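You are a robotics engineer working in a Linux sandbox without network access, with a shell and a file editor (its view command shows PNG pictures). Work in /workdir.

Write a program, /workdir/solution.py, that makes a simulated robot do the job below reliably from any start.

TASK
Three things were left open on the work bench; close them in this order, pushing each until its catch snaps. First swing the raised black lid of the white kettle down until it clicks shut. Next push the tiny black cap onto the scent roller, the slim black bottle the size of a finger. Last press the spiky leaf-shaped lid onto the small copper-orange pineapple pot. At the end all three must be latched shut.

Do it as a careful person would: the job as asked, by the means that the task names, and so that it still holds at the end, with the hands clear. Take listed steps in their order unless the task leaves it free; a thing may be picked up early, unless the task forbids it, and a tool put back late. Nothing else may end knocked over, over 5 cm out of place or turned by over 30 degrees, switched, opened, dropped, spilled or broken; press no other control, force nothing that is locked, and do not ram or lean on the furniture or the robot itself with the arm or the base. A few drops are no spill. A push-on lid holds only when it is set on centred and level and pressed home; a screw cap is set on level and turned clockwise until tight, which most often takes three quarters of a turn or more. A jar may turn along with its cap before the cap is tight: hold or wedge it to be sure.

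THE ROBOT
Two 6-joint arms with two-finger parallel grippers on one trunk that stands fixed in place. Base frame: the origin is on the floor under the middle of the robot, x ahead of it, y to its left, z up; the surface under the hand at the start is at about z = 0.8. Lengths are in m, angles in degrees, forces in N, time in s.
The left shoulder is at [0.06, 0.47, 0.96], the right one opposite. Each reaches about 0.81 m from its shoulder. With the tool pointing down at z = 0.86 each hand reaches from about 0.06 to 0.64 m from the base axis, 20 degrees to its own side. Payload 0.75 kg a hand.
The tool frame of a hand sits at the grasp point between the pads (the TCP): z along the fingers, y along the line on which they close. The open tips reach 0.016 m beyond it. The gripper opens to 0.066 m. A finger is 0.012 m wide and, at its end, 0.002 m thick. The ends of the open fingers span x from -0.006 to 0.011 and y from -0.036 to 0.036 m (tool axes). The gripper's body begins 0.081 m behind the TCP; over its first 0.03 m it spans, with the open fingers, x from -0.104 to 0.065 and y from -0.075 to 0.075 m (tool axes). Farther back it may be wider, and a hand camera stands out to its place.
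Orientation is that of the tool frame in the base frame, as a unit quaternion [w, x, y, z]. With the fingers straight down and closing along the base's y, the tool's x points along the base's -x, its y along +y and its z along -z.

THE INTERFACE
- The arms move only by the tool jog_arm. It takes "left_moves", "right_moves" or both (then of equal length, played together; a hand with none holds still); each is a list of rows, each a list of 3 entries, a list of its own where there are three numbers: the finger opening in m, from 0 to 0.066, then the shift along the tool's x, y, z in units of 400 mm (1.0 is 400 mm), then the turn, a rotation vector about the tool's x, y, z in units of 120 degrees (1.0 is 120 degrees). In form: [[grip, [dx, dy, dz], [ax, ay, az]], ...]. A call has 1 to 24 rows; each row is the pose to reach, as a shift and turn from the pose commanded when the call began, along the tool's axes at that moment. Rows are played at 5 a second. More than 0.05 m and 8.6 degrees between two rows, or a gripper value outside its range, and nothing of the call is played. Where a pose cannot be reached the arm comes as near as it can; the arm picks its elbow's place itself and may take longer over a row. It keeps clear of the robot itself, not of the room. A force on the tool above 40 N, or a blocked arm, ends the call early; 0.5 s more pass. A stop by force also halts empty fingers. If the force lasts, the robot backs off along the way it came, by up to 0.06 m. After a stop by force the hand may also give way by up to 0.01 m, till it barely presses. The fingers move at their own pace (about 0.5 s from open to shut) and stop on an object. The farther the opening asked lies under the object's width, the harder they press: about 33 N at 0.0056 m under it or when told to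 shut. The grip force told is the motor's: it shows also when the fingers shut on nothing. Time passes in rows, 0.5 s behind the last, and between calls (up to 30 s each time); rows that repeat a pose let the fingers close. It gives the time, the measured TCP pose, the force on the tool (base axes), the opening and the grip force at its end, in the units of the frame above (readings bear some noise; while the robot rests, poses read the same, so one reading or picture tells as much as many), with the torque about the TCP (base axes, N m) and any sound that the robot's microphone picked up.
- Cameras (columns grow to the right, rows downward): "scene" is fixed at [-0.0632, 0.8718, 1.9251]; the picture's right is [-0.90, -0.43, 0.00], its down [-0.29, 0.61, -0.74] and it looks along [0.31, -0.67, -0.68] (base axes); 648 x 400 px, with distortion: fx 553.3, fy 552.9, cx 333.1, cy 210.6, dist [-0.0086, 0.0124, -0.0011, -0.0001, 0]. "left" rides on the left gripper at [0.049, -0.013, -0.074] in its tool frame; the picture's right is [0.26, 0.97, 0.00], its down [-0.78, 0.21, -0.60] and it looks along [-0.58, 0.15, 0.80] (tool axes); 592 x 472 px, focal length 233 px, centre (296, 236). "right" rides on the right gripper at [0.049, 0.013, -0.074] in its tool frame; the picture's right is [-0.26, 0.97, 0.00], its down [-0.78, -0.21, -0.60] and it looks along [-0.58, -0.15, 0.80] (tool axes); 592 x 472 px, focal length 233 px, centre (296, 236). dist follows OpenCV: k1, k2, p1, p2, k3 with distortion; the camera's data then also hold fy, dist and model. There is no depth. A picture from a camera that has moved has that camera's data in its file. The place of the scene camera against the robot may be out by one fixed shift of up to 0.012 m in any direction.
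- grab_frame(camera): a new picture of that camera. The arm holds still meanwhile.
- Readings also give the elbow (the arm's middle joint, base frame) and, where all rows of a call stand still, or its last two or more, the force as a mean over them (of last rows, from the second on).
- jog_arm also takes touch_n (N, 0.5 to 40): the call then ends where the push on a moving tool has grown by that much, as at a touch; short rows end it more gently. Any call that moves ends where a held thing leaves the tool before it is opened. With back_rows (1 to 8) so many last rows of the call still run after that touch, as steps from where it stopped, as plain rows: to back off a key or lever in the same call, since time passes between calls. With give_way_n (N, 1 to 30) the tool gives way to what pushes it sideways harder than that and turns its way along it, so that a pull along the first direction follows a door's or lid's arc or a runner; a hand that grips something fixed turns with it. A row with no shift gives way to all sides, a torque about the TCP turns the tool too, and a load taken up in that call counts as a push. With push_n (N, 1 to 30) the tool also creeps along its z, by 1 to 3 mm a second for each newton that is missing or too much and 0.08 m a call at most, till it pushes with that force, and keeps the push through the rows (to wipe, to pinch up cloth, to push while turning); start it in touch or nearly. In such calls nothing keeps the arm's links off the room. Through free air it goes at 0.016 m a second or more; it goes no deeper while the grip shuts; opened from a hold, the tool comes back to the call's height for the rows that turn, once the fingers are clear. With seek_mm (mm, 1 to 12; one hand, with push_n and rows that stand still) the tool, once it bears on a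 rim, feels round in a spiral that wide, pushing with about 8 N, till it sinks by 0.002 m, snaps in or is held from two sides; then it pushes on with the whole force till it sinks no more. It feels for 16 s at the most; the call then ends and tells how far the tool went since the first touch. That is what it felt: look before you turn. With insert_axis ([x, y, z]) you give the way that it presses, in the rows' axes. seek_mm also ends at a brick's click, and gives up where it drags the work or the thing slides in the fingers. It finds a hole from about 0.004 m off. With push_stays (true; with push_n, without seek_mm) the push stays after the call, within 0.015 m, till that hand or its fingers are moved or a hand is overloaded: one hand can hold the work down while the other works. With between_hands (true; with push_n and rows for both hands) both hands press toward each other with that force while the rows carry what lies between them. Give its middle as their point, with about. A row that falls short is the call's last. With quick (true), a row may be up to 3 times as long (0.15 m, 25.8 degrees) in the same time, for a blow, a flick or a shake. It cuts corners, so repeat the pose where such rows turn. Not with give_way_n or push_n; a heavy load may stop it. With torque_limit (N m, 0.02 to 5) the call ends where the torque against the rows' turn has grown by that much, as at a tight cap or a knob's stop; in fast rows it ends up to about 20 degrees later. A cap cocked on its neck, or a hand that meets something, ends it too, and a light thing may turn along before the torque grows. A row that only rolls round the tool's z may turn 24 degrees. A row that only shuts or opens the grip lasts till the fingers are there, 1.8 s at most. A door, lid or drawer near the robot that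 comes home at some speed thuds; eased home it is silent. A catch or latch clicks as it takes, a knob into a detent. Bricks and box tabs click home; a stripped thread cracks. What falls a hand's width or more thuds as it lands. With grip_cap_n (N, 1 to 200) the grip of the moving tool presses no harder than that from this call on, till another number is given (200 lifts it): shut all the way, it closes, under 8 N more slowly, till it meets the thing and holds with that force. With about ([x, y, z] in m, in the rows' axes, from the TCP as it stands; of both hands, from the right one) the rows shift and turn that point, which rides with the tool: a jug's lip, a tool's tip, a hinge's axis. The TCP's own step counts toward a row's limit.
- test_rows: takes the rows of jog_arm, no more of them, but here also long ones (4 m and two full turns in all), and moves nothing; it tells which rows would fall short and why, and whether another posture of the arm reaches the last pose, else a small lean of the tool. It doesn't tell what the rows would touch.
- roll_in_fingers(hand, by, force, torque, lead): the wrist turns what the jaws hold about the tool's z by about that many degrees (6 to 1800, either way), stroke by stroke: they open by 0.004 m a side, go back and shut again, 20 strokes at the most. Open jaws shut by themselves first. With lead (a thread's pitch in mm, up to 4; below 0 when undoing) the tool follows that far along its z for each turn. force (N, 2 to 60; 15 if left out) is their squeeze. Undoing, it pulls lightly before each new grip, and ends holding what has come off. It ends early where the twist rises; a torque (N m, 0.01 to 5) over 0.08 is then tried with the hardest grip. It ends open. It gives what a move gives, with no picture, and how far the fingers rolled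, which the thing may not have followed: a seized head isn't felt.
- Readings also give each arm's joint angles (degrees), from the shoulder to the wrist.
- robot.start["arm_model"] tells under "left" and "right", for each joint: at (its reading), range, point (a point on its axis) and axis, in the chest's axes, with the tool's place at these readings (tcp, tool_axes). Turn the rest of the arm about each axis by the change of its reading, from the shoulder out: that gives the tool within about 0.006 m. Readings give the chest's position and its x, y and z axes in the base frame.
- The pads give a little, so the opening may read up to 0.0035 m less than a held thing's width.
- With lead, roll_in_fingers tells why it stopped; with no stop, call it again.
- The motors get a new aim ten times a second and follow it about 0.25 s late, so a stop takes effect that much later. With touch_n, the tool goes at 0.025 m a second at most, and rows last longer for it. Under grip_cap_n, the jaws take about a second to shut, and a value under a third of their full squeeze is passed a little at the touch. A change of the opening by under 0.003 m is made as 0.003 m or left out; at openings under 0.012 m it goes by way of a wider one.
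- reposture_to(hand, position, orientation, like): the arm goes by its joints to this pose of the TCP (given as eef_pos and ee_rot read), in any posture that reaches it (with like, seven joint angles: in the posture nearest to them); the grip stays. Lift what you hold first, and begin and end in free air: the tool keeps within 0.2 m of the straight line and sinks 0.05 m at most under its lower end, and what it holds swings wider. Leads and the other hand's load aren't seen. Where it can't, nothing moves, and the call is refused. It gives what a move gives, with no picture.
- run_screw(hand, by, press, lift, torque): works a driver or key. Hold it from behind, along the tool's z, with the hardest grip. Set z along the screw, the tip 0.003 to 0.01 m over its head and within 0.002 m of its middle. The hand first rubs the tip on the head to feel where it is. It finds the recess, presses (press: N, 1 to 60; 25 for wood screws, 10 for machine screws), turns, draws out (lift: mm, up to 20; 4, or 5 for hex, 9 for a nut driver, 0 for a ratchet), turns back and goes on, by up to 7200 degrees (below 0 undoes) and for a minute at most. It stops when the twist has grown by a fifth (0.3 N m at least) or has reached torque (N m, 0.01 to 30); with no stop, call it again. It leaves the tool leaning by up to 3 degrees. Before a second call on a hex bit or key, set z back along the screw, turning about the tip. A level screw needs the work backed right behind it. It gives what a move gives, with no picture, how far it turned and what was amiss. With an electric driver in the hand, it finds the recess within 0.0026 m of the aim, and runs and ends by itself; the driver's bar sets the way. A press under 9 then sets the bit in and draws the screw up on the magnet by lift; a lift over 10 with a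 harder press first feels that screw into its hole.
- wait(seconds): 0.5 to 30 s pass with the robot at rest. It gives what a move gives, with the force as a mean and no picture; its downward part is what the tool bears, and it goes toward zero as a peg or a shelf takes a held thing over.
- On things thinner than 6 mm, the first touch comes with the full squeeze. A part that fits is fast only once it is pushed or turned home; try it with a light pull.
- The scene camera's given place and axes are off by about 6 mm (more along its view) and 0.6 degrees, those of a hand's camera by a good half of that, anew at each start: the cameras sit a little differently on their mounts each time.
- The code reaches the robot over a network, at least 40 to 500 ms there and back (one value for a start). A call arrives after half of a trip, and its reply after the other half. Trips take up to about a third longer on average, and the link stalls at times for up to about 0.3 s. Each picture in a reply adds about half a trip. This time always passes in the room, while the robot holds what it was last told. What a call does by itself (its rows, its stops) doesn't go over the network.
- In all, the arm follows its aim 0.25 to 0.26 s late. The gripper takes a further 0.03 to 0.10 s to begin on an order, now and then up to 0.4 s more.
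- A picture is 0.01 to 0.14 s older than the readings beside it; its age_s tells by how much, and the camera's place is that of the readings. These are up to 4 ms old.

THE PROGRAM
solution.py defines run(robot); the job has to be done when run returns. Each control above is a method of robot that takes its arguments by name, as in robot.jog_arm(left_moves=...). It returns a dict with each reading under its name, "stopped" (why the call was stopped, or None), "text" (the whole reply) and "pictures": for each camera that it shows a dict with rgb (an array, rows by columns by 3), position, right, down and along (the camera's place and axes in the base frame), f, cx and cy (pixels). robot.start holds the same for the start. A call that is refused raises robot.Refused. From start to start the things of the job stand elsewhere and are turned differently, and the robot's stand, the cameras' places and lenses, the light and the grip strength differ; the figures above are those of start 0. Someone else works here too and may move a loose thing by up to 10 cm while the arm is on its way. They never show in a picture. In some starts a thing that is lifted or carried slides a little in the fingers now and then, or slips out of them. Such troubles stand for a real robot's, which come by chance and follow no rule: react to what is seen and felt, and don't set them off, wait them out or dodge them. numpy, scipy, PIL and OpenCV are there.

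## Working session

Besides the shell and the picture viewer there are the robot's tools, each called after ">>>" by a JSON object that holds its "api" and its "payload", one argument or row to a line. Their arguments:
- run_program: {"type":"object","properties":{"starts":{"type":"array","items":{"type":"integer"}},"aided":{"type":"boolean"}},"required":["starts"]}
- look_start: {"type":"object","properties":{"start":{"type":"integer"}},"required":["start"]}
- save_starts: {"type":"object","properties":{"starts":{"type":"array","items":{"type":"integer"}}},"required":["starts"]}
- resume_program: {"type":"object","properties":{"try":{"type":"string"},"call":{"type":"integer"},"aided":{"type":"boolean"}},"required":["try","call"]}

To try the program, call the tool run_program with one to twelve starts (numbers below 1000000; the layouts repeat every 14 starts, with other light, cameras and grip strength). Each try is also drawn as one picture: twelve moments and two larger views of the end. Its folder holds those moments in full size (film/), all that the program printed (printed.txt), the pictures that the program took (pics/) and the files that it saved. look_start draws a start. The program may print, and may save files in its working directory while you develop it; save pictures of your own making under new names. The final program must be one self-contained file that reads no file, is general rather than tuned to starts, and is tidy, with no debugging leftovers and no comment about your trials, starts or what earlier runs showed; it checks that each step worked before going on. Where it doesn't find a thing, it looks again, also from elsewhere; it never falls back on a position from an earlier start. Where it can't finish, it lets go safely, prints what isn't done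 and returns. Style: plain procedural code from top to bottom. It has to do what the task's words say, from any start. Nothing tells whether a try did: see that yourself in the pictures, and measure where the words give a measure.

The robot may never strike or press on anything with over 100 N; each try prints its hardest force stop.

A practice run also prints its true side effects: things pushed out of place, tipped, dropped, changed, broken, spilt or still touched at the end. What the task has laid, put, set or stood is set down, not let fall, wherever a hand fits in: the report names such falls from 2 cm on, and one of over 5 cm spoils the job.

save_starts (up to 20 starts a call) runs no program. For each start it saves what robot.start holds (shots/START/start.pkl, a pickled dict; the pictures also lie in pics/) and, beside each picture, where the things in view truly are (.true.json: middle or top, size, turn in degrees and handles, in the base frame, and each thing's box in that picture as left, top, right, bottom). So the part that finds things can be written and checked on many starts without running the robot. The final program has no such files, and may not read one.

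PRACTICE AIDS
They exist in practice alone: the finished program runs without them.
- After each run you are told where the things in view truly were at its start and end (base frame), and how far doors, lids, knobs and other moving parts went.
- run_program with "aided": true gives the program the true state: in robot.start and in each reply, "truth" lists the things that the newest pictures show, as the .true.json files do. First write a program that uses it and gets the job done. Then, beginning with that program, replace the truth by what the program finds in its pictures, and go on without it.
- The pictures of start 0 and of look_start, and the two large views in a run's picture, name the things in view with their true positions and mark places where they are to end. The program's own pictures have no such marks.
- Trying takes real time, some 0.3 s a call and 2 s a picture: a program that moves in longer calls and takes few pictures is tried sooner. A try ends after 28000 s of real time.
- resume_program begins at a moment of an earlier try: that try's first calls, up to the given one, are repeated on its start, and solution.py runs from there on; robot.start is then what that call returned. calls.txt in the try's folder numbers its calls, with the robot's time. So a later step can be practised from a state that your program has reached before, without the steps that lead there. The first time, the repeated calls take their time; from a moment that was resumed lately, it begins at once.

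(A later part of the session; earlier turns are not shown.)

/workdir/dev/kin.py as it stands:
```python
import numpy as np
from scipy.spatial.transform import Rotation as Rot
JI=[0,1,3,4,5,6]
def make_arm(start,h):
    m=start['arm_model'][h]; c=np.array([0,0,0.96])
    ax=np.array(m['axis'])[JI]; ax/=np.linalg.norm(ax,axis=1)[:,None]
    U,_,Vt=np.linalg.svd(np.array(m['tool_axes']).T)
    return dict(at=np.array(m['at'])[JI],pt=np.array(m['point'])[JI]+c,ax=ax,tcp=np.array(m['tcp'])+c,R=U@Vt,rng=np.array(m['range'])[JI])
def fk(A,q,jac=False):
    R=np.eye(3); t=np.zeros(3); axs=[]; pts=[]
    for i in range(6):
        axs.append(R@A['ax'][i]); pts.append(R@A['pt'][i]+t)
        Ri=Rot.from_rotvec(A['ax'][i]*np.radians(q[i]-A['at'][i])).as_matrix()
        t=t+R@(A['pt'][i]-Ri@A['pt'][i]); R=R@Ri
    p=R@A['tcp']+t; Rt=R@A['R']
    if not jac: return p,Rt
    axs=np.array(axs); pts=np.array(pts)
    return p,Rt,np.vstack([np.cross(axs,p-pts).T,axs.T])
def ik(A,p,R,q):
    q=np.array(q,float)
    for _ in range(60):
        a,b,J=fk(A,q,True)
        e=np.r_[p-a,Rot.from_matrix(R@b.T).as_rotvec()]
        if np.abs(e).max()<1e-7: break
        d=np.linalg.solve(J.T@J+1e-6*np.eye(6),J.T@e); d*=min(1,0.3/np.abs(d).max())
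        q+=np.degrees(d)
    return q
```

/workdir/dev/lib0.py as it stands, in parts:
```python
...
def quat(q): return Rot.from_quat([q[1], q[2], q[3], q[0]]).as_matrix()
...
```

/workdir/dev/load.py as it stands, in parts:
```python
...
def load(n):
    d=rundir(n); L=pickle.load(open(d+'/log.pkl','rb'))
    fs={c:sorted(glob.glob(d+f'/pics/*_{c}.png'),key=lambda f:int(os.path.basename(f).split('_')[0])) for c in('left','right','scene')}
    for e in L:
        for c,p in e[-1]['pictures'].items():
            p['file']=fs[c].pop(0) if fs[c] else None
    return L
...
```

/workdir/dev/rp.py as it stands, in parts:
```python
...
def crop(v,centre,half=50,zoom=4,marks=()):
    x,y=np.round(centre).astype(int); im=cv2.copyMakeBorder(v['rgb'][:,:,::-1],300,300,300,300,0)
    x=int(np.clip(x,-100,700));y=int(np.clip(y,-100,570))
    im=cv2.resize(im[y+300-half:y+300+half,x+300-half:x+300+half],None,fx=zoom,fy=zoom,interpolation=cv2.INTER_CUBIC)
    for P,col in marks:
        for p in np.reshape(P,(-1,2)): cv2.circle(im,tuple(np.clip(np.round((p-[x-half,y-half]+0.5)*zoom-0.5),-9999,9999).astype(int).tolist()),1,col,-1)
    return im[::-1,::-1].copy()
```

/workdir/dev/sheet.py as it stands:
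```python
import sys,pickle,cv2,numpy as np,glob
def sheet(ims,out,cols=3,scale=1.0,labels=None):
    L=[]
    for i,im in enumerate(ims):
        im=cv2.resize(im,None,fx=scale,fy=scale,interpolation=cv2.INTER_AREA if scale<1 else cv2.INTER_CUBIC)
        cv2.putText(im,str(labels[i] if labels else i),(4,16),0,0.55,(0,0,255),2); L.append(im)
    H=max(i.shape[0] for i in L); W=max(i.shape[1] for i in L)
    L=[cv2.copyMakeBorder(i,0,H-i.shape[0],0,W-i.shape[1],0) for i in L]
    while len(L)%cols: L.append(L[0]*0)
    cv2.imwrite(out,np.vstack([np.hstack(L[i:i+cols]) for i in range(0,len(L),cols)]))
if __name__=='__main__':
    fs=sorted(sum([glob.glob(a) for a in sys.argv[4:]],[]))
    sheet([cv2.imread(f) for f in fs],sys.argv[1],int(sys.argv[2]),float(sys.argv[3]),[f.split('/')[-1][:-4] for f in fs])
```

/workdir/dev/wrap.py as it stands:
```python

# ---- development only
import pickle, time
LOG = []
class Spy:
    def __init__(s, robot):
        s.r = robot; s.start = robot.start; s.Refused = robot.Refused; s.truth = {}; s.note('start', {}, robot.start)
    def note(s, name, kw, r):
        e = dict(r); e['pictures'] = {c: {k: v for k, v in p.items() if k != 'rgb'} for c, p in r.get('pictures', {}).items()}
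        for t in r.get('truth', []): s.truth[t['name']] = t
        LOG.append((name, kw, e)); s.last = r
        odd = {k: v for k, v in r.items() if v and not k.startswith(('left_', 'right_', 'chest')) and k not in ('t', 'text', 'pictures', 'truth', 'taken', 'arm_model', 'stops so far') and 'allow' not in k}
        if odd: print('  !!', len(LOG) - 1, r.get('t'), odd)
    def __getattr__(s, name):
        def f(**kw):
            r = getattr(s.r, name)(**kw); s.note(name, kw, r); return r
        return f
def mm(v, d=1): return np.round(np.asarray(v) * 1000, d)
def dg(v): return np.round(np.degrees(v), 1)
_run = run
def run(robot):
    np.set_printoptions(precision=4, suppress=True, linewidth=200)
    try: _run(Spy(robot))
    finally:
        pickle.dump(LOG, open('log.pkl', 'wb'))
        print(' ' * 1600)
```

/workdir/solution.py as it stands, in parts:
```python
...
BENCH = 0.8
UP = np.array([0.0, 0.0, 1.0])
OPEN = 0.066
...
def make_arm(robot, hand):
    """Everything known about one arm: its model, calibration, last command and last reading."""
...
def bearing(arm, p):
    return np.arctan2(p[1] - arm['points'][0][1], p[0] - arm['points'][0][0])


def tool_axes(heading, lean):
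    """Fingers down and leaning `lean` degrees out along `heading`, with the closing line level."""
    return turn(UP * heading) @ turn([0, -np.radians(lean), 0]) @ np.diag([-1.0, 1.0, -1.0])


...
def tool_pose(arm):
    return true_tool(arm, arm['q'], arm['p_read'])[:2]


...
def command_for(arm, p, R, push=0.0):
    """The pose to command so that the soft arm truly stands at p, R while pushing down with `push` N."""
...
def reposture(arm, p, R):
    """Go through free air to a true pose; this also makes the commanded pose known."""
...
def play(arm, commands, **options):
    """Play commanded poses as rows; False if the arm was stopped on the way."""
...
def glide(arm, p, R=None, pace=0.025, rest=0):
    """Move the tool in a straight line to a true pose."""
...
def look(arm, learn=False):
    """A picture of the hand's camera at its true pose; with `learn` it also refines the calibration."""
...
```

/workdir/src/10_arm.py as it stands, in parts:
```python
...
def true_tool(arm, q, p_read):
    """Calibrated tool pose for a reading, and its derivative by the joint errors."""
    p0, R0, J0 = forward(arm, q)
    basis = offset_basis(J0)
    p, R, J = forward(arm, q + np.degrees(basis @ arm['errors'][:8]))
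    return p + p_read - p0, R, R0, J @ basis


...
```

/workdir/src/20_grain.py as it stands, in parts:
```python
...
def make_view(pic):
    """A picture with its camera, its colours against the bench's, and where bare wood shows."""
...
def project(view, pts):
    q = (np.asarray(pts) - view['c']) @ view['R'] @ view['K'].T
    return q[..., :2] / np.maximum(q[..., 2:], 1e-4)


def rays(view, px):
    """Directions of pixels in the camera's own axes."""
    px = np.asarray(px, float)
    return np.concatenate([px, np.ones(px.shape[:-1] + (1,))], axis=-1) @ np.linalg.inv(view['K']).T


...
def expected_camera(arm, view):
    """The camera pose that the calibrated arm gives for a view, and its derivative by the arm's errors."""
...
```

```bash
cd /workdir/dev; export OMP_NUM_THREADS=1; cat load.py; ls /tmp/*.pkl; cat > a11.py <<'E'
from rp import *
arm,V=pickle.load(open('/tmp/v7.pkl','rb'))
print(len(V))
for i,v in enumerate(V): print(i,v['c'].round(3),v.get('width'))
sheet([v['rgb'][:,:,::-1] for v in V[:6]],'../v/a.png',3)
E
python a11.py; ls ../runs/010_start2 ../shots/0; cat ../runs/010_start2/printed.txt | head -60
```

```text
import sys,pickle,glob,cv2,os; sys.path.insert(0,'/workdir/dev')
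from kin import *
from sheet import sheet
np.set_printoptions(precision=2,suppress=True,linewidth=200)
def quat(q): return Rot.from_quat([q[1], q[2], q[3], q[0]]).as_matrix()
def rundir(n): return sorted(glob.glob(f'/workdir/runs/{int(n):03d}_*'))[0]
def load(n):
    d=rundir(n); L=pickle.load(open(d+'/log.pkl','rb'))
    fs={c:sorted(glob.glob(d+f'/pics/*_{c}.png'),key=lambda f:int(os.path.basename(f).split('_')[0])) for c in('left','right','scene')}
    for e in L:
        for c,p in e[-1]['pictures'].items():
            p['file']=fs[c].pop(0) if fs[c] else None
    return L
def rgb(p): return cv2.imread(p['file'])[:,:,::-1].copy()
def plot(series,out,cols=3,W=420,H=300):
    ims=[]
    C=[(200,0,0),(0,140,0),(0,0,220),(0,160,200),(180,0,180),(90,90,90)]
    for title,*curves in series:
        im=np.full((H,W,3),255,np.uint8)
        X=np.concatenate([c[0] for c in curves]);Y=np.concatenate([c[1] for c in curves])
        x0,x1,y0,y1=X.min(),X.max()+1e-9,Y.min(),Y.max()+1e-9
        f=lambda x,y:(int(45+(x-x0)/(x1-x0)*(W-55)),int(H-22-(y-y0)/(y1-y0)*(H-45)))
        for k in range(5):
            y=y0+(y1-y0)*k/4; cv2.line(im,f(x0,y),f(x1,y),(225,225,225)); cv2.putText(im,f'{y:.4g}',(0,f(x0,y)[1]+3),0,0.35,(0,0,0))
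            x=x0+(x1-x0)*k/4; cv2.line(im,f(x,y0),f(x,y1),(225,225,225)); cv2.putText(im,f'{x:.4g}',(f(x,y0)[0]-25,H-6),0,0.35,(0,0,0))
        for c,col in zip(curves,C*5):
            P=[f(x,y) for x,y in zip(c[0],c[1])]
            if len(c)<3: cv2.polylines(im,[np.array(P)],False,col,1,cv2.LINE_AA)
            for p in P: cv2.circle(im,p,2,col,-1)
        ims.append(im)
    sheet(ims,out,cols,1,[s[0] for s in series])
/tmp/v10.pkl
/tmp/v7.pkl
31
0 [ 0.3  -0.25  1.19] 0.066
1 [ 0.31 -0.21  1.15] 0.066
2 [ 0.29 -0.15  1.11] 0.066
3 [ 0.37 -0.22  1.05] 0.066
4 [ 0.38 -0.33  1.07] 0.066
5 [ 0.32 -0.32  1.01] 0.066
6 [ 0.39 -0.39  1.  ] 0.066
7 [ 0.37 -0.41  0.94] 0.066
8 [ 0.37 -0.39  0.9 ] 0.066
9 [ 0.4  -0.39  0.92] 0.066
10 [ 0.4  -0.37  0.99] 0.066
11 [ 0.49 -0.35  1.  ] 0.066
12 [ 0.47 -0.38  0.95] 0.066
13 [ 0.46 -0.36  0.93] 0.066
14 [ 0.49 -0.36  0.96] 0.066
15 [ 0.49 -0.34  0.99] 0.066
16 [ 0.29 -0.16  1.  ] 0.066
17 [ 0.28 -0.19  0.95] 0.066
18 [ 0.27 -0.18  0.92] 0.066
19 [ 0.29 -0.16  0.93] 0.066
20 [ 0.28 -0.15  0.99] 0.066
21 [ 0.34 -0.2   1.  ] 0.066
22 [ 0.33 -0.24  0.94] 0.066
23 [ 0.32 -0.23  0.9 ] 0.066
24 [ 0.34 -0.2   0.92] 0.066
25 [ 0.33 -0.19  0.99] 0.066
26 [ 0.33 -0.19  0.99] 0.05
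27 [ 0.33 -0.19  0.99] 0.03
28 [ 0.33 -0.19  0.99] 0.014
29 [ 0.33 -0.19  0.99] 0.0
30 [ 0.32 -0.29  0.88] 0.0
../runs/010_start2:
calls.txt
film
film.png
log.pkl
pics
printed.txt
solution.py

../shots/0:
pics
start.pkl
[ 0.7 -0.2  1.5  0.1 -1.5  0.2 -0.  -0. ] [-2.2 -1.3  1.2] 2 [149]
[ 0.8 -0.3  1.5 -0.1 -1.4  0.2 -0.1 -0.3] [-3.8 -1.4  2.3] 3 [149, 175, 169]
[ 0.4 -0.5  1.5  0.4 -1.3  0.2 -0.2 -0. ] [-4.5  1.8  5.4] 4 [183, 140, 175]
[ 0.4 -0.6  1.5  0.7 -1.3  0.3 -0.1  0.1] [-5.3  2.8  6. ] 5 [123, 181, 151]
[ 0.3 -0.3  1.5  0.7 -1.4  0.1 -0.1  0. ] [-6.5  2.4  6.2] 6 [165, 74, 49]
[ 0.2 -0.1  1.5  0.7 -1.3 -0.2 -0.   0.1] [-6.9  2.6  6.8] 7 [150, 163, 84]
[ 0.2 -0.2  1.5  0.7 -1.2 -0.2  0.1 -0.4] [-6.7  3.   6.2] 8 [149, 129, 149]
[-0.1  0.2  1.5  0.6 -1.2 -0.  -0.  -0.4] [-7.2  3.   6.5] 9 [109, 112, 111]
[-0.1  0.2  1.5  0.6 -1.2  0.  -0.1 -0.3] [-7.2  2.9  6.6] 10 [125, 141, 146]
95 81.9 [-21.7  12.3  99.2] [-9.8  9.1 -9.2]
85 81.9 [ -5.4  12.3 101.4] [-10.    9.3  -9.3]
75 79.4 [ 11.1  12.3 101.5] [-11.8   9.6  -9. ]
65 2.9 [27.9 13.  96.3] [-11.5   9.5  -6.6]
55 2.9 [43.  12.6 90.2] [-10.8   9.9  -7.1]
45 2.9 [58.5 13.2 81.1] [-12.2   9.7  -6.2]
35 2.9 [70.9 12.1 70.3] [-13.2   8.6  -6.6]
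25 2.9 [82.8 11.5 59.7] [-5.9  3.   0.4]
15 2.9 [91.3 10.5 47.4] [ 0.6 -1.9  7.2]
10 2.9 [95.1 11.  39.4] [ 0.9 -2.1  7.5]
5 2.9 [96.9 11.3 30.5] [ 0.7 -1.1  5.9]
0 2.9 [98.7 10.2 22.2] [ 1.1 -1.8  6.7]
-4 2.9 [98.6 10.6 14.9] [ 1.4 -2.4  6.2]
2 2.3 [99.  10.6 13.4] [ 0.7 -1.2  5.7]
4 0.4 [99.2 10.9 10.3] [-3.2  2.5  4.2]
6 -0.0 [99.1 11.2  9.5] [ 7.  -5.3 16.7]
8 -0.0 [99.1 11.3  9.4] [ 7.5 -6.  19.2]
10 -0.0 [99.1 11.4  9.5] [ 0.3 -1.4 13.2]
12 -0.0 [98.9 11.4  9.5] [ 4.1 -1.9 16.1]
14 -0.0 [99.  12.   9.1] [ 1.7 -0.5 19.3]
16 -0.0 [99.  12.   9.1] [ 14.1 -11.1  31.7]
                                                                                                                                                                                                                                                                                                                                                                                                                                                                                                                                                                                                                                                                                                                                                                                                                                                                                                                                                                                                                                                                                                                                                                                                                                                                                                                                                                                                                                                                                                                                                                                                                                                                
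```

View /workdir/v/a.png

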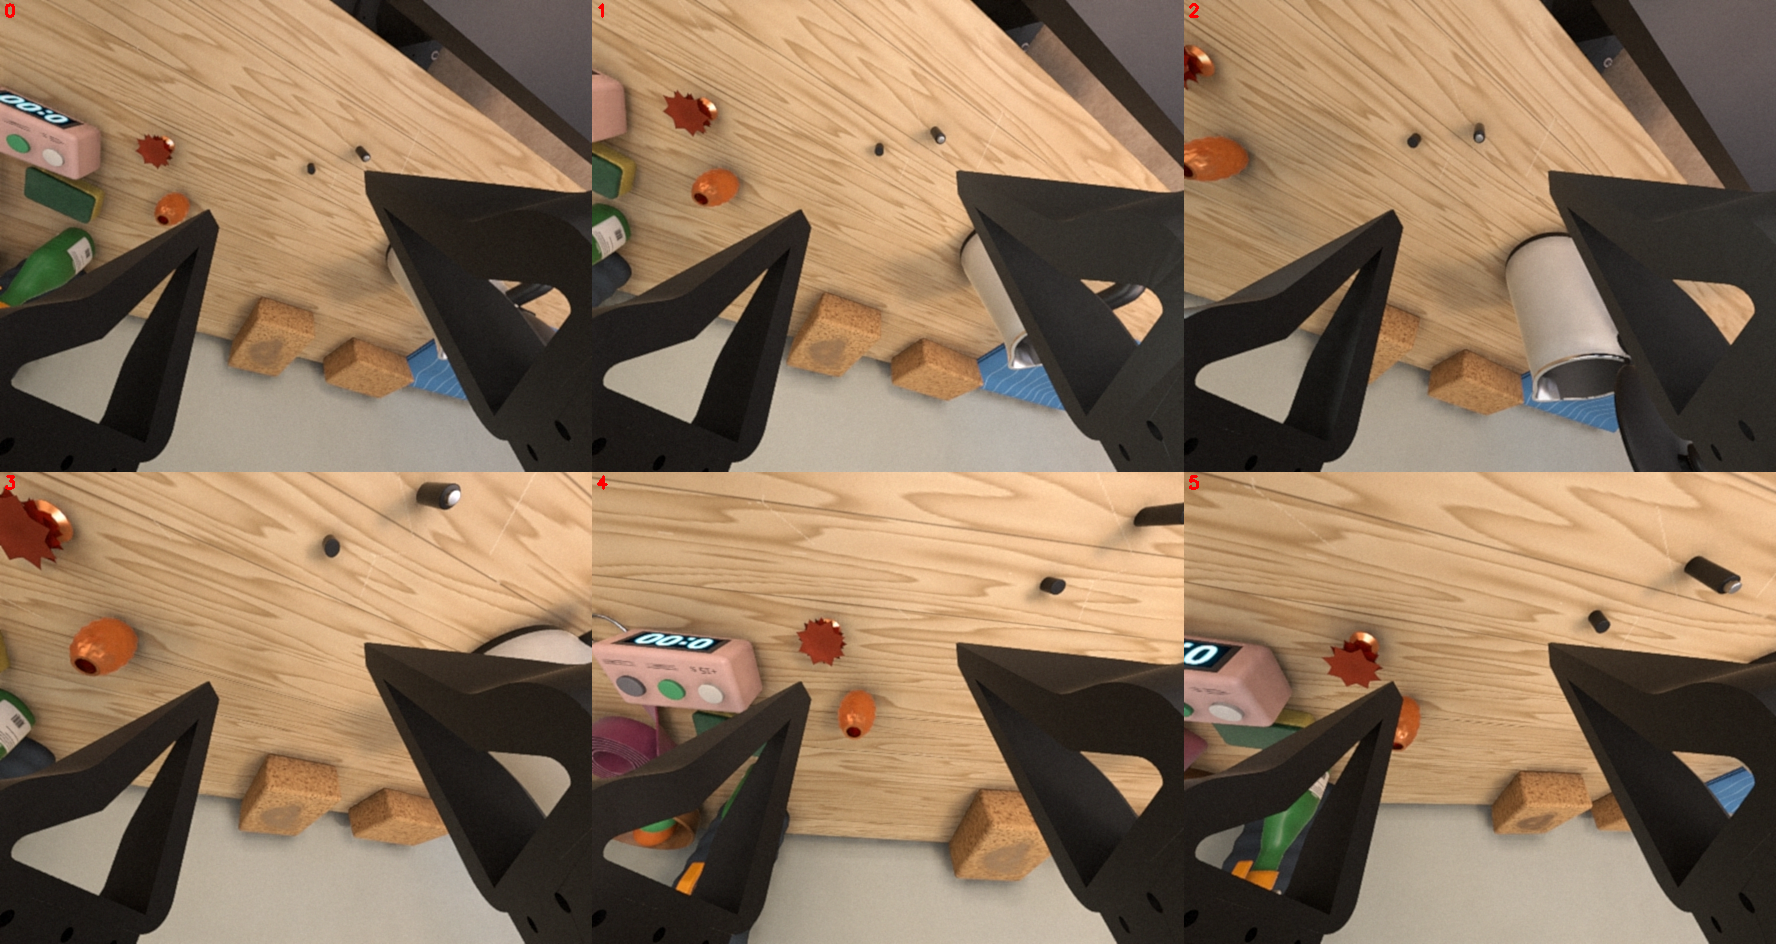

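```bash
cd /workdir/dev; export OMP_NUM_THREADS=1; cat > a11.py <<'E'
from rp import *
arm,V=pickle.load(open('/tmp/v7.pkl','rb'))
ims=[]
for i in (25,27):
    im=(255*(V[i]['rgb'][:,:,::-1]/255.)**0.55).astype(np.uint8)
    im=cv2.resize(im,None,fx=1.6,fy=1.6,interpolation=cv2.INTER_CUBIC)
    for x in range(0,592,50): cv2.line(im,(int(x*1.6),0),(int(x*1.6),755),(0,255,0),1); cv2.putText(im,str(x),(int(x*1.6),12),0,0.4,(0,0,255))
    for y in range(0,472,50): cv2.line(im,(0,int(y*1.6)),(947,int(y*1.6)),(0,255,0),1); cv2.putText(im,str(y),(0,int(y*1.6)),0,0.4,(0,0,255))
    ims.append(im)
sheet(ims,'../v/a.png',2)
E
python a11.py
```

```text
(no output)
```

View /workdir/v/a.png

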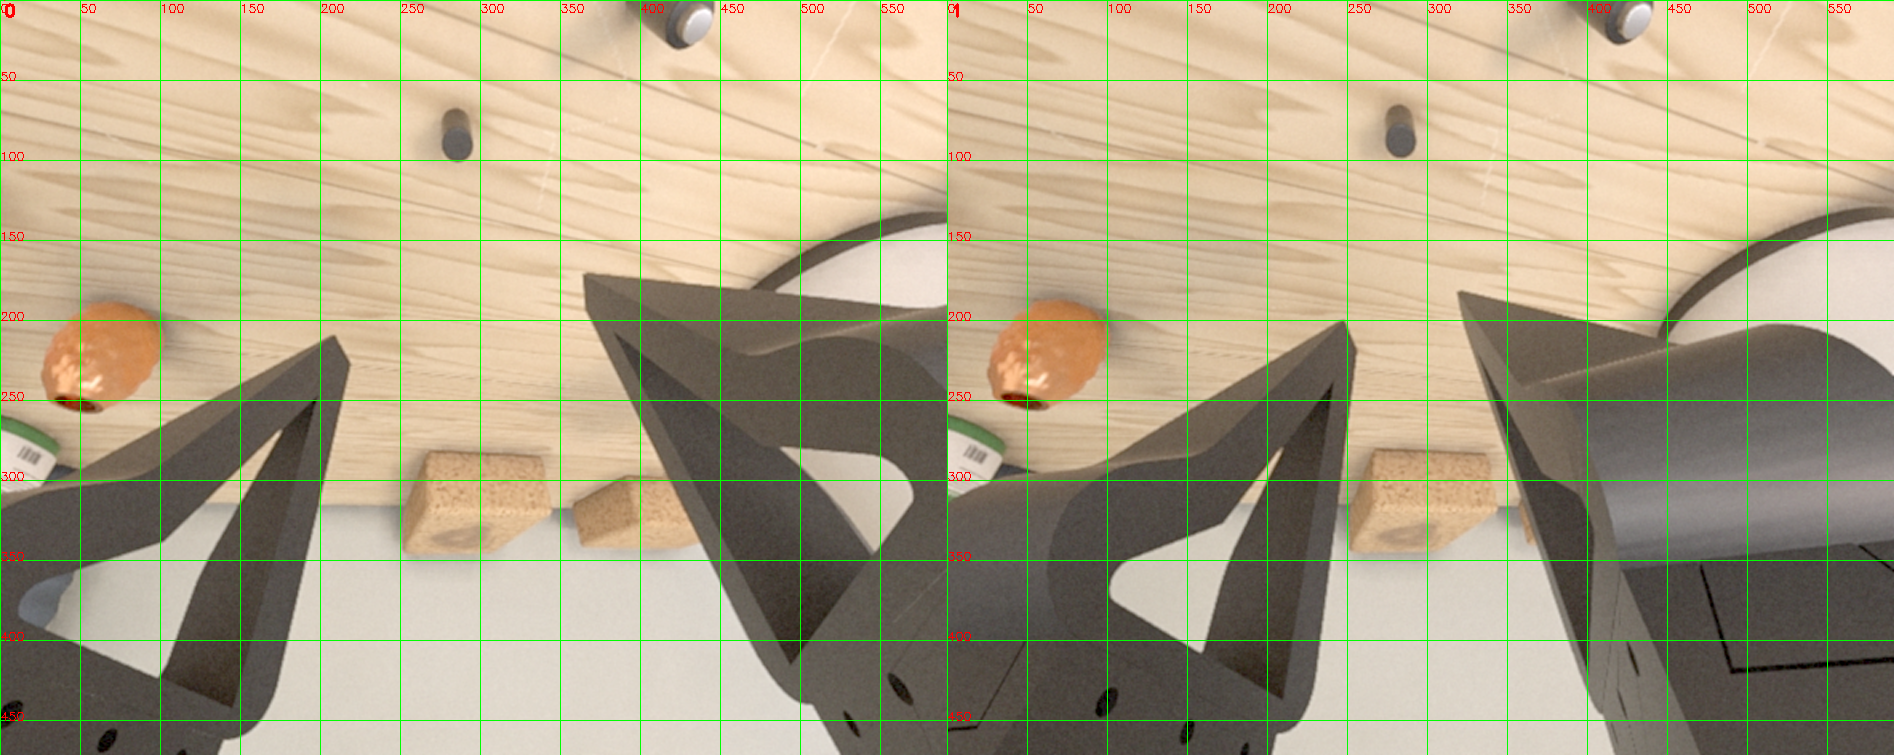

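```bash
cd /workdir/dev; export OMP_NUM_THREADS=1; cat > a11.py <<'E'
from rp import *
arm,V=pickle.load(open('/tmp/v7.pkl','rb'))
def tool_ray(v,px):
    p,R,_,_=true_tool(arm,v['q'],v['p_read']); c,Rc,_=expected_camera(arm,v)
    return R.T@(c-p), R.T@Rc@rays(v,px)
for i,y,pts in ((25,-0.033,[(208,210),(218,227),(197,320),(175,415),(160,455),(100,295),(60,303),(0,320)]),(25,0.033,[(365,171),(366,193),(470,222),(495,436),(535,210),(580,232)]),(27,-0.015,[(247,200),(256,218),(230,420),(170,284),(110,293),(75,320),(62,370)])):
    print(i,y)
    for px in pts:
        c,d=tool_ray(V[i],px); print(px,(1000*(c+d*(y-c[1])/d[1])).round(1))
# outer edge of +y finger: intersect with the plane through tip and knee containing y
c,d=tool_ray(V[25],(365,171)); a=c+d*(0.033-c[1])/d[1]
c,d=tool_ray(V[25],(470,222)); b=c+d*(0.033-c[1])/d[1]
n=np.cross(b-a,[0,1,0])
for i,px in ((25,(470,181)),(25,(588,192)),(27,(380,197)),(27,(455,216))):
    c,d=tool_ray(V[i],px); print(i,px,(1000*(c+d*((a-c)@n)/(d@n))).round(1))
E
python a11.py
```

```text
25 -0.033
(208, 210) [  8.3 -33.   11.8]
(218, 227) [ -0.8 -33.   12.1]
(197, 320) [-10.2 -33.  -28.4]
(175, 415) [-15.5 -33.  -52.5]
(160, 455) [-15.1 -33.  -60.2]
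(100, 295) [ 20.2 -33.  -42.1]
(60, 303) [ 24.8 -33.  -47.4]
(0, 320) [ 29.1 -33.  -53.5]
25 0.033
(365, 171) [ 6.7 33.  16.3]
(366, 193) [-4.2 33.  18.4]
(470, 222) [ 25.2  33.  -47.7]
(495, 436) [ -4.2  33.  -62.6]
(535, 210) [ 31.7  33.  -55.2]
(580, 232) [ 32.1  33.  -59. ]
27 -0.015
(247, 200) [  8.5 -15.   11.7]
(256, 218) [ -1.3 -15.   13.1]
(230, 420) [-12.4 -15.  -55.7]
(170, 284) [ 20.9 -15.  -44. ]
(110, 293) [ 28.8 -15.  -52.4]
(75, 320) [ 30.1 -15.  -57.4]
(62, 370) [ 27.6 -15.  -61.8]
25 (470, 181) [ 19.9  44.  -29.3]
25 (588, 192) [ 24.7  48.1 -45.6]
27 (380, 197) [ 19.2  27.7 -26.9]
27 (455, 216) [ 24.6  33.  -45.3]
```

```bash
cd /workdir/dev; export OMP_NUM_THREADS=1; ls ../runs/009_start2/film; cat > a11.py <<'E'
from rp import *
ims=[]
for s in (0,1,2,3,5,6,9,11):
    S=pickle.load(open(f'../shots/{s}/start.pkl','rb'))
    v=make_view(S['pictures']['scene']); from load import quat
    p=np.array(S['right_eef_pos']); R=quat(S['right_ee_rot'])
    box=np.array([[x,y,-0.081] for x in (-0.104,0,0.065) for y in (-0.075,0,0.075)]+[[0,0,0]])
    ims.append(crop(v,project(v,p+[0,0,0.1]),60,3.8,[(project(v,p+box@R.T),(0,255,0))])[::-1,::-1].copy())
sheet(ims,'../v/a.png',4)
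E
python a11.py
```

```text
00_0s.png
01_5s.png
02_10s.png
03_15s.png
04_22s.png
05_27s.png
06_34s.png
07_39s.png
08_44s.png
09_49s.png
10_56s.png
11_56s.png
```

View /workdir/v/a.png

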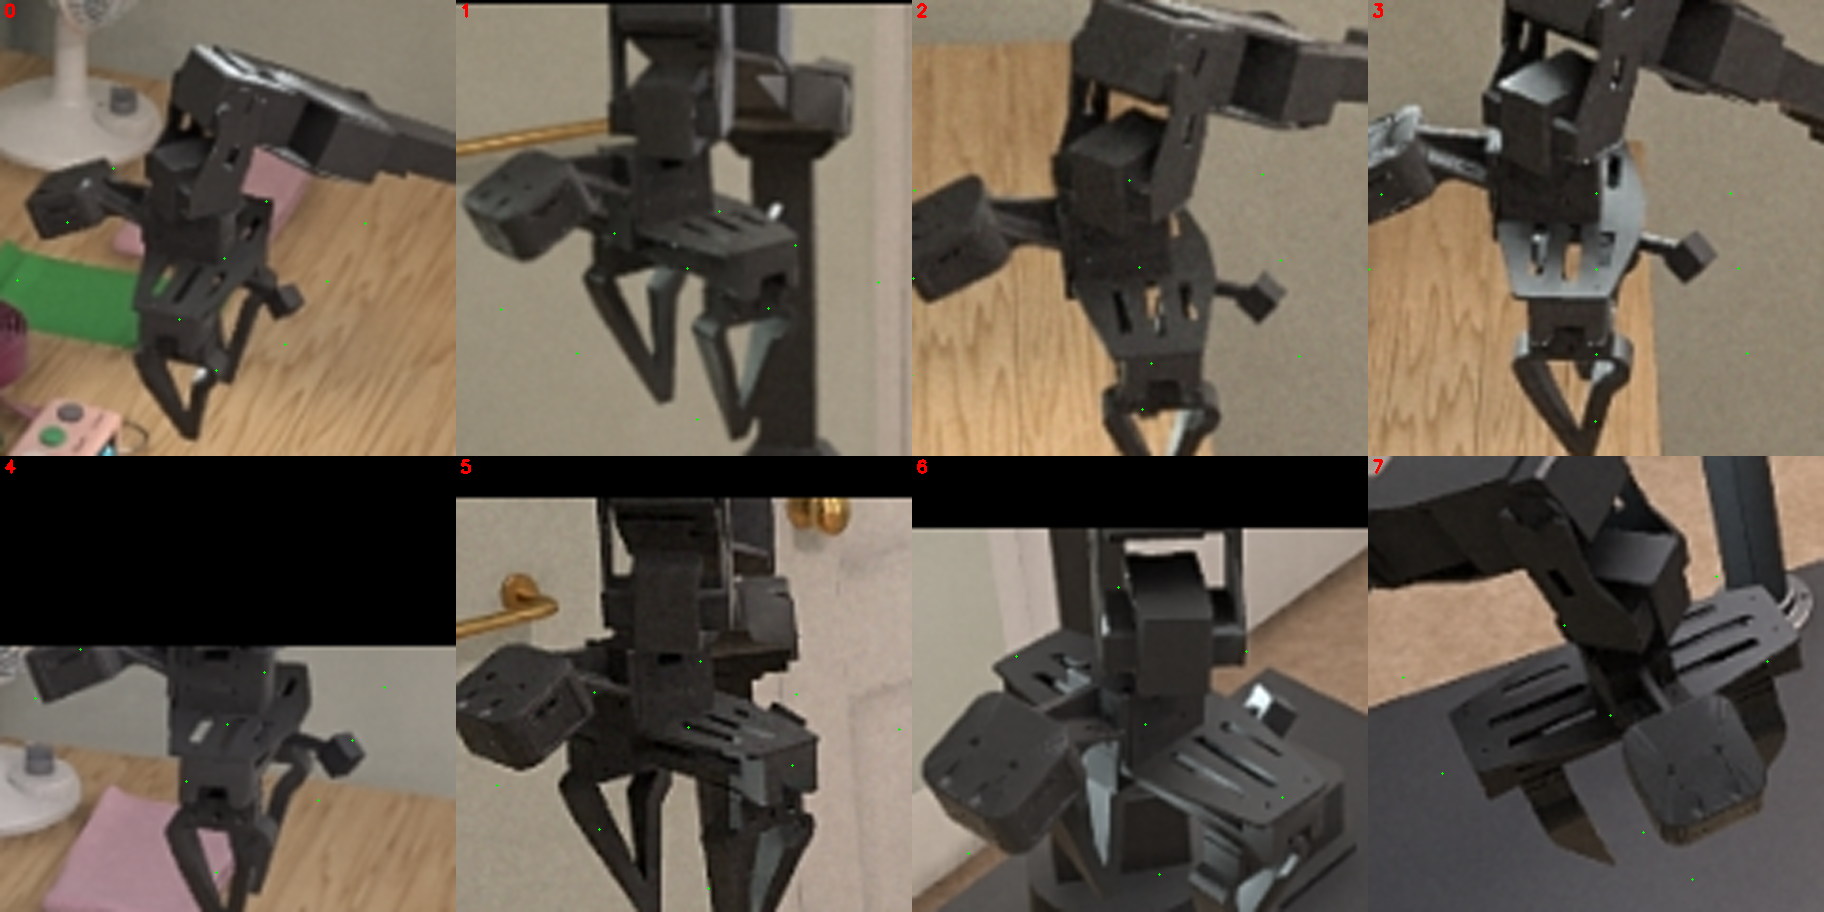

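```bash
cd /workdir/dev; export OMP_NUM_THREADS=1; cat > a11.py <<'E'
from rp import *
arm,V=pickle.load(open('/tmp/v10.pkl','rb'))
sheet([V[i]['rgb'][:,:,::-1] for i in (0,5,6,7,8,12)],'../v/a.png',3)
E
python a11.py
```

```text
(no output)
```

View /workdir/v/a.png

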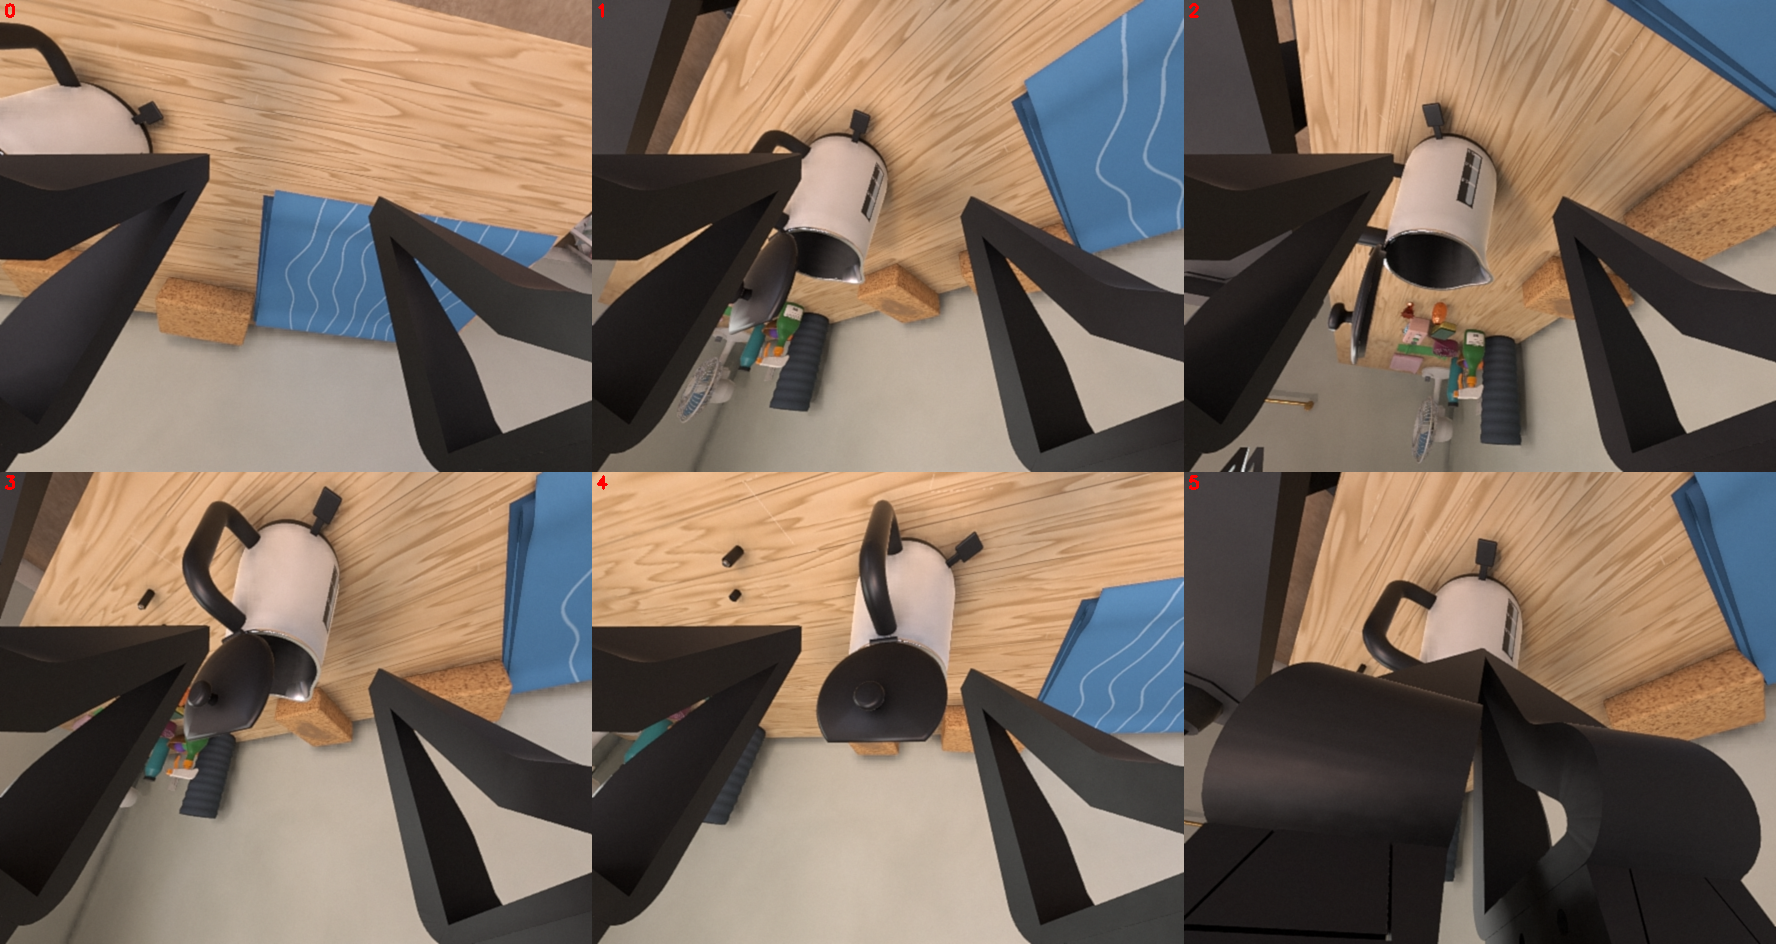

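```bash
cd /workdir; python - <<'E'
import pickle
L=pickle.load(open('runs/010_start2/log.pkl','rb'))
for t in L[0][2]['truth']:
    if any(k in t['name'] for k in ('kettle','roller','cap','pine')): print(t)
print(L[-2][2]['text'])
E
cat > dev/e8.py <<'E'
def run(robot):
    arm = make_arm(robot, 'left'); T = robot.truth
    def at(p, lean, db=0): return np.array(p), tool_axes(bearing(arm, p) + np.radians(db), lean)
    reposture(arm, *at([0.34, 0.45, 1.15], 0)); look(arm, True)
    for a in (([0.37, 0.49, 1.14], 0), ([0.33, 0.42, 1.19], 0, -10), ([0.43, 0.40, 1.15], 8, -30), ([0.44, 0.31, 1.14], 12, -60), ([0.34, 0.26, 1.14], 25, -10), ([0.30, 0.16, 1.14], 20, 25), ([0.40, 0.19, 1.16], 20, -10)):
        glide(arm, *at(*a), rest=1); look(arm, True); print(dg(arm['errors'][:8]), mm(arm['errors'][8:11]), len(arm['views']), [l['good'] for l in arm['links'][-3:]])
    ky = T['kettle']['centre'][1]; ky = 0.13 if ky > 0.11 else 0.08
    hinge = np.array([0.388, ky, 0.999]); top = hinge + [0.062, 0, 0]
    def spot(a, r=0.096, off=0.012):
        a = np.radians(a); return hinge + r * np.array([np.cos(a), 0, np.sin(a)]) + off * np.array([-np.sin(a), 0, np.cos(a)]) + [0, 0.016, 0]
    def inspect():
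        for db, lean, dist in ((0, 5, 0.14), (-35, 30, 0.13)):
            R = tool_axes(bearing(arm, top) + np.radians(db), lean); arm['grip'] = OPEN
            glide(arm, top + dist * R @ arm['mount'] / np.linalg.norm(arm['mount']), R, rest=1); look(arm, True)
    R = tool_axes(bearing(arm, spot(40)), 28); tip = R[:, 2] * 0.016
    arm['grip'] = 0.0
    glide(arm, spot(105) - tip + UP * 0.05, R); glide(arm, spot(105) - tip, R); look(arm)
    play(arm, [command_for(arm, spot(a) - tip, R) for a in range(102, 29, -3)]); arm['aim'] = (spot(30) - tip, R)
    look(arm); print('swung', T['kettle lid']['now'])
    inspect(); arm['grip'] = 0.0
    glide(arm, spot(0) - tip + UP * 0.05, R); glide(arm, spot(0) - tip, R, pace=0.006); look(arm)
    print(T['kettle lid']['now'], mm(tool_pose(arm)[0] + tip - hinge), arm['force'])
    for fs in ((1, 2, 3, 4, 5, 6, 6, 6, 6), (7, 8, 9, 10, 10, 10), (11, 12, 13, 14, 14, 14)):
        if arm['clicks']: break
        play(arm, [command_for(arm, *arm['aim'], f) for f in fs]); look(arm); print(fs[-1], T['kettle lid']['now'], mm(tool_pose(arm)[0] + tip - hinge), arm['force'])
    glide(arm, arm['aim'][0] + UP * 0.06); inspect(); print(T['kettle lid']['now'])
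    glide(arm, *at([0.32, 0.45, 1.15], 5, 0))
    arm = make_arm(robot, 'right')
    reposture(arm, *at([0.34, -0.24, 1.12], 0)); look(arm, True)
    for a in (([0.36, -0.19, 1.08], 0), ([0.33, -0.12, 1.06], 0, 10), ([0.44, -0.12, 1.06], 10, -10), ([0.44, -0.22, 1.0], 10, 25), ([0.43, -0.35, 1.0], 0), ([0.38, -0.3, 0.96], 18, -25)):
        glide(arm, *at(*a), rest=1); look(arm, True); print(dg(arm['errors'][:8]), mm(arm['errors'][8:11]), len(arm['views']), [l['good'] for l in arm['links'][-3:]])
    for full in [k for k in T if k.startswith('pineapple') or 'roller' in k]:
        if 'centre' not in T[full] or T[full]['centre'][0] > 0.7: continue
        p = np.r_[T[full]['centre'][:2], BENCH]
        for h in (0.15, 0.105):
            glide(arm, *at(p + UP * h, 28 if np.linalg.norm(p[:2] - [0.06, -0.47]) > 0.57 else 18), rest=1); look(arm, True)
        print(full, dg(arm['errors'][:8]), mm(arm['errors'][8:11]), len(arm['views']), [l['good'] for l in arm['links'][-3:]])
E
cat src/*.py dev/e8.py dev/wrap.py > solution.py
```

```text
{'name': 'kettle lid', 'centre': [0.397, 0.129, 1.056], 'handles': [[0.376, 0.13, 1.076]], 'moves': 'turns', 'axis': [0.0, -1.0, 0.0], 'pivot': [0.388, 0.13, 0.999], 'now': 81.9, 'shut_open': [0.0, 82.0]}
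{'name': 'scent roller', 'centre': [0.341, -0.113, 0.824], 'size': [0.014, 0.014, 0.048], 'yaw': 92.0, 'tilt': 0, 'foot_top_z': [0.8, 0.848]}
{'name': 'pineapple pot', 'centre': [0.564, -0.354, 0.833], 'size': [0.045, 0.043, 0.066], 'yaw': 173.0, 'tilt': 0, 'foot_top_z': [0.8, 0.866]}
{'name': 'roller cap', 'centre': [0.4, -0.17, 0.81], 'size': [0.014, 0.014, 0.021], 'yaw': 0.0, 'tilt': 0, 'foot_top_z': [0.8, 0.821]}
{'name': 'pineapple lid', 'centre': [0.47, -0.39, 0.823], 'size': [0.044, 0.044, 0.046], 'yaw': 0.0, 'tilt': 0, 'foot_top_z': [0.8, 0.846]}
{'name': 'kettle switch', 'centre': [0.395, 0.227, 0.822], 'handles': [[0.392, 0.231, 0.826]], 'moves': 'turns', 'axis': [-0.87, -0.5, 0.0], 'pivot': [0.414, 0.193, 0.822], 'now': -0.0, 'shut_open': [0.0, 14.0]}
t: 61.0
left_eef_pos: [0.3693, 0.2703, 1.1146]
left_ee_rot: [0.11, 0.513, 0.849, -0.055]
left_ft_force: [12.8, -8.2, 7.2]
left_torque: [-0.03, -0.31, 0.08]
left_gripper_width: 0.0
left_gripper_force: 24.7
left_joint angles: [29.2, -5.9, 0.0, 87.6, 6.7, 86.0, -32.9]
left_elbow: [0.0851, 0.456, 1.2649]
right_eef_pos: [0.2951, -0.1969, 1.1827]
right_ee_rot: [-0.005, -0.001, 1.0, -0.002]
right_ft_force: [0.2, 1.0, 0.3]
right_torque: [-0.01, -0.01, -0.02]
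right_gripper_width: 0.066
right_gripper_force: 0.0
right_joint angles: [49.1, 6.3, 0.0, 57.9, 0.4, 116.4, 49.1]
right_elbow: [0.12, -0.4, 1.2519]
left joints allow a turn about the tool's z of: [140.0, -200.0]
chest position: [-0.0001, -0.0, 0.96]
chest axes: [[1.0, 0.0, 0.0], [0.0, 1.0, 0.0], [0.0, 0.0, 1.0]]
```

```bash
cd /workdir; sed -i "s/ky = T\['kettle'\]\['centre'\]\[1\]; ky = 0.13 if ky > 0.11 else 0.08/ky = T['kettle lid']['pivot'][1]/; s/for full in \[k for k in T if k.startswith('pineapple') or 'roller' in k\]:/for full in ('scent roller', 'roller cap', 'pineapple pot', 'pineapple lid'):/" dev/e8.py; cat src/*.py dev/e8.py dev/wrap.py > solution.py; grep -n "ky =" solution.py
```

```text
488:    ky = T['kettle lid']['pivot'][1]
```

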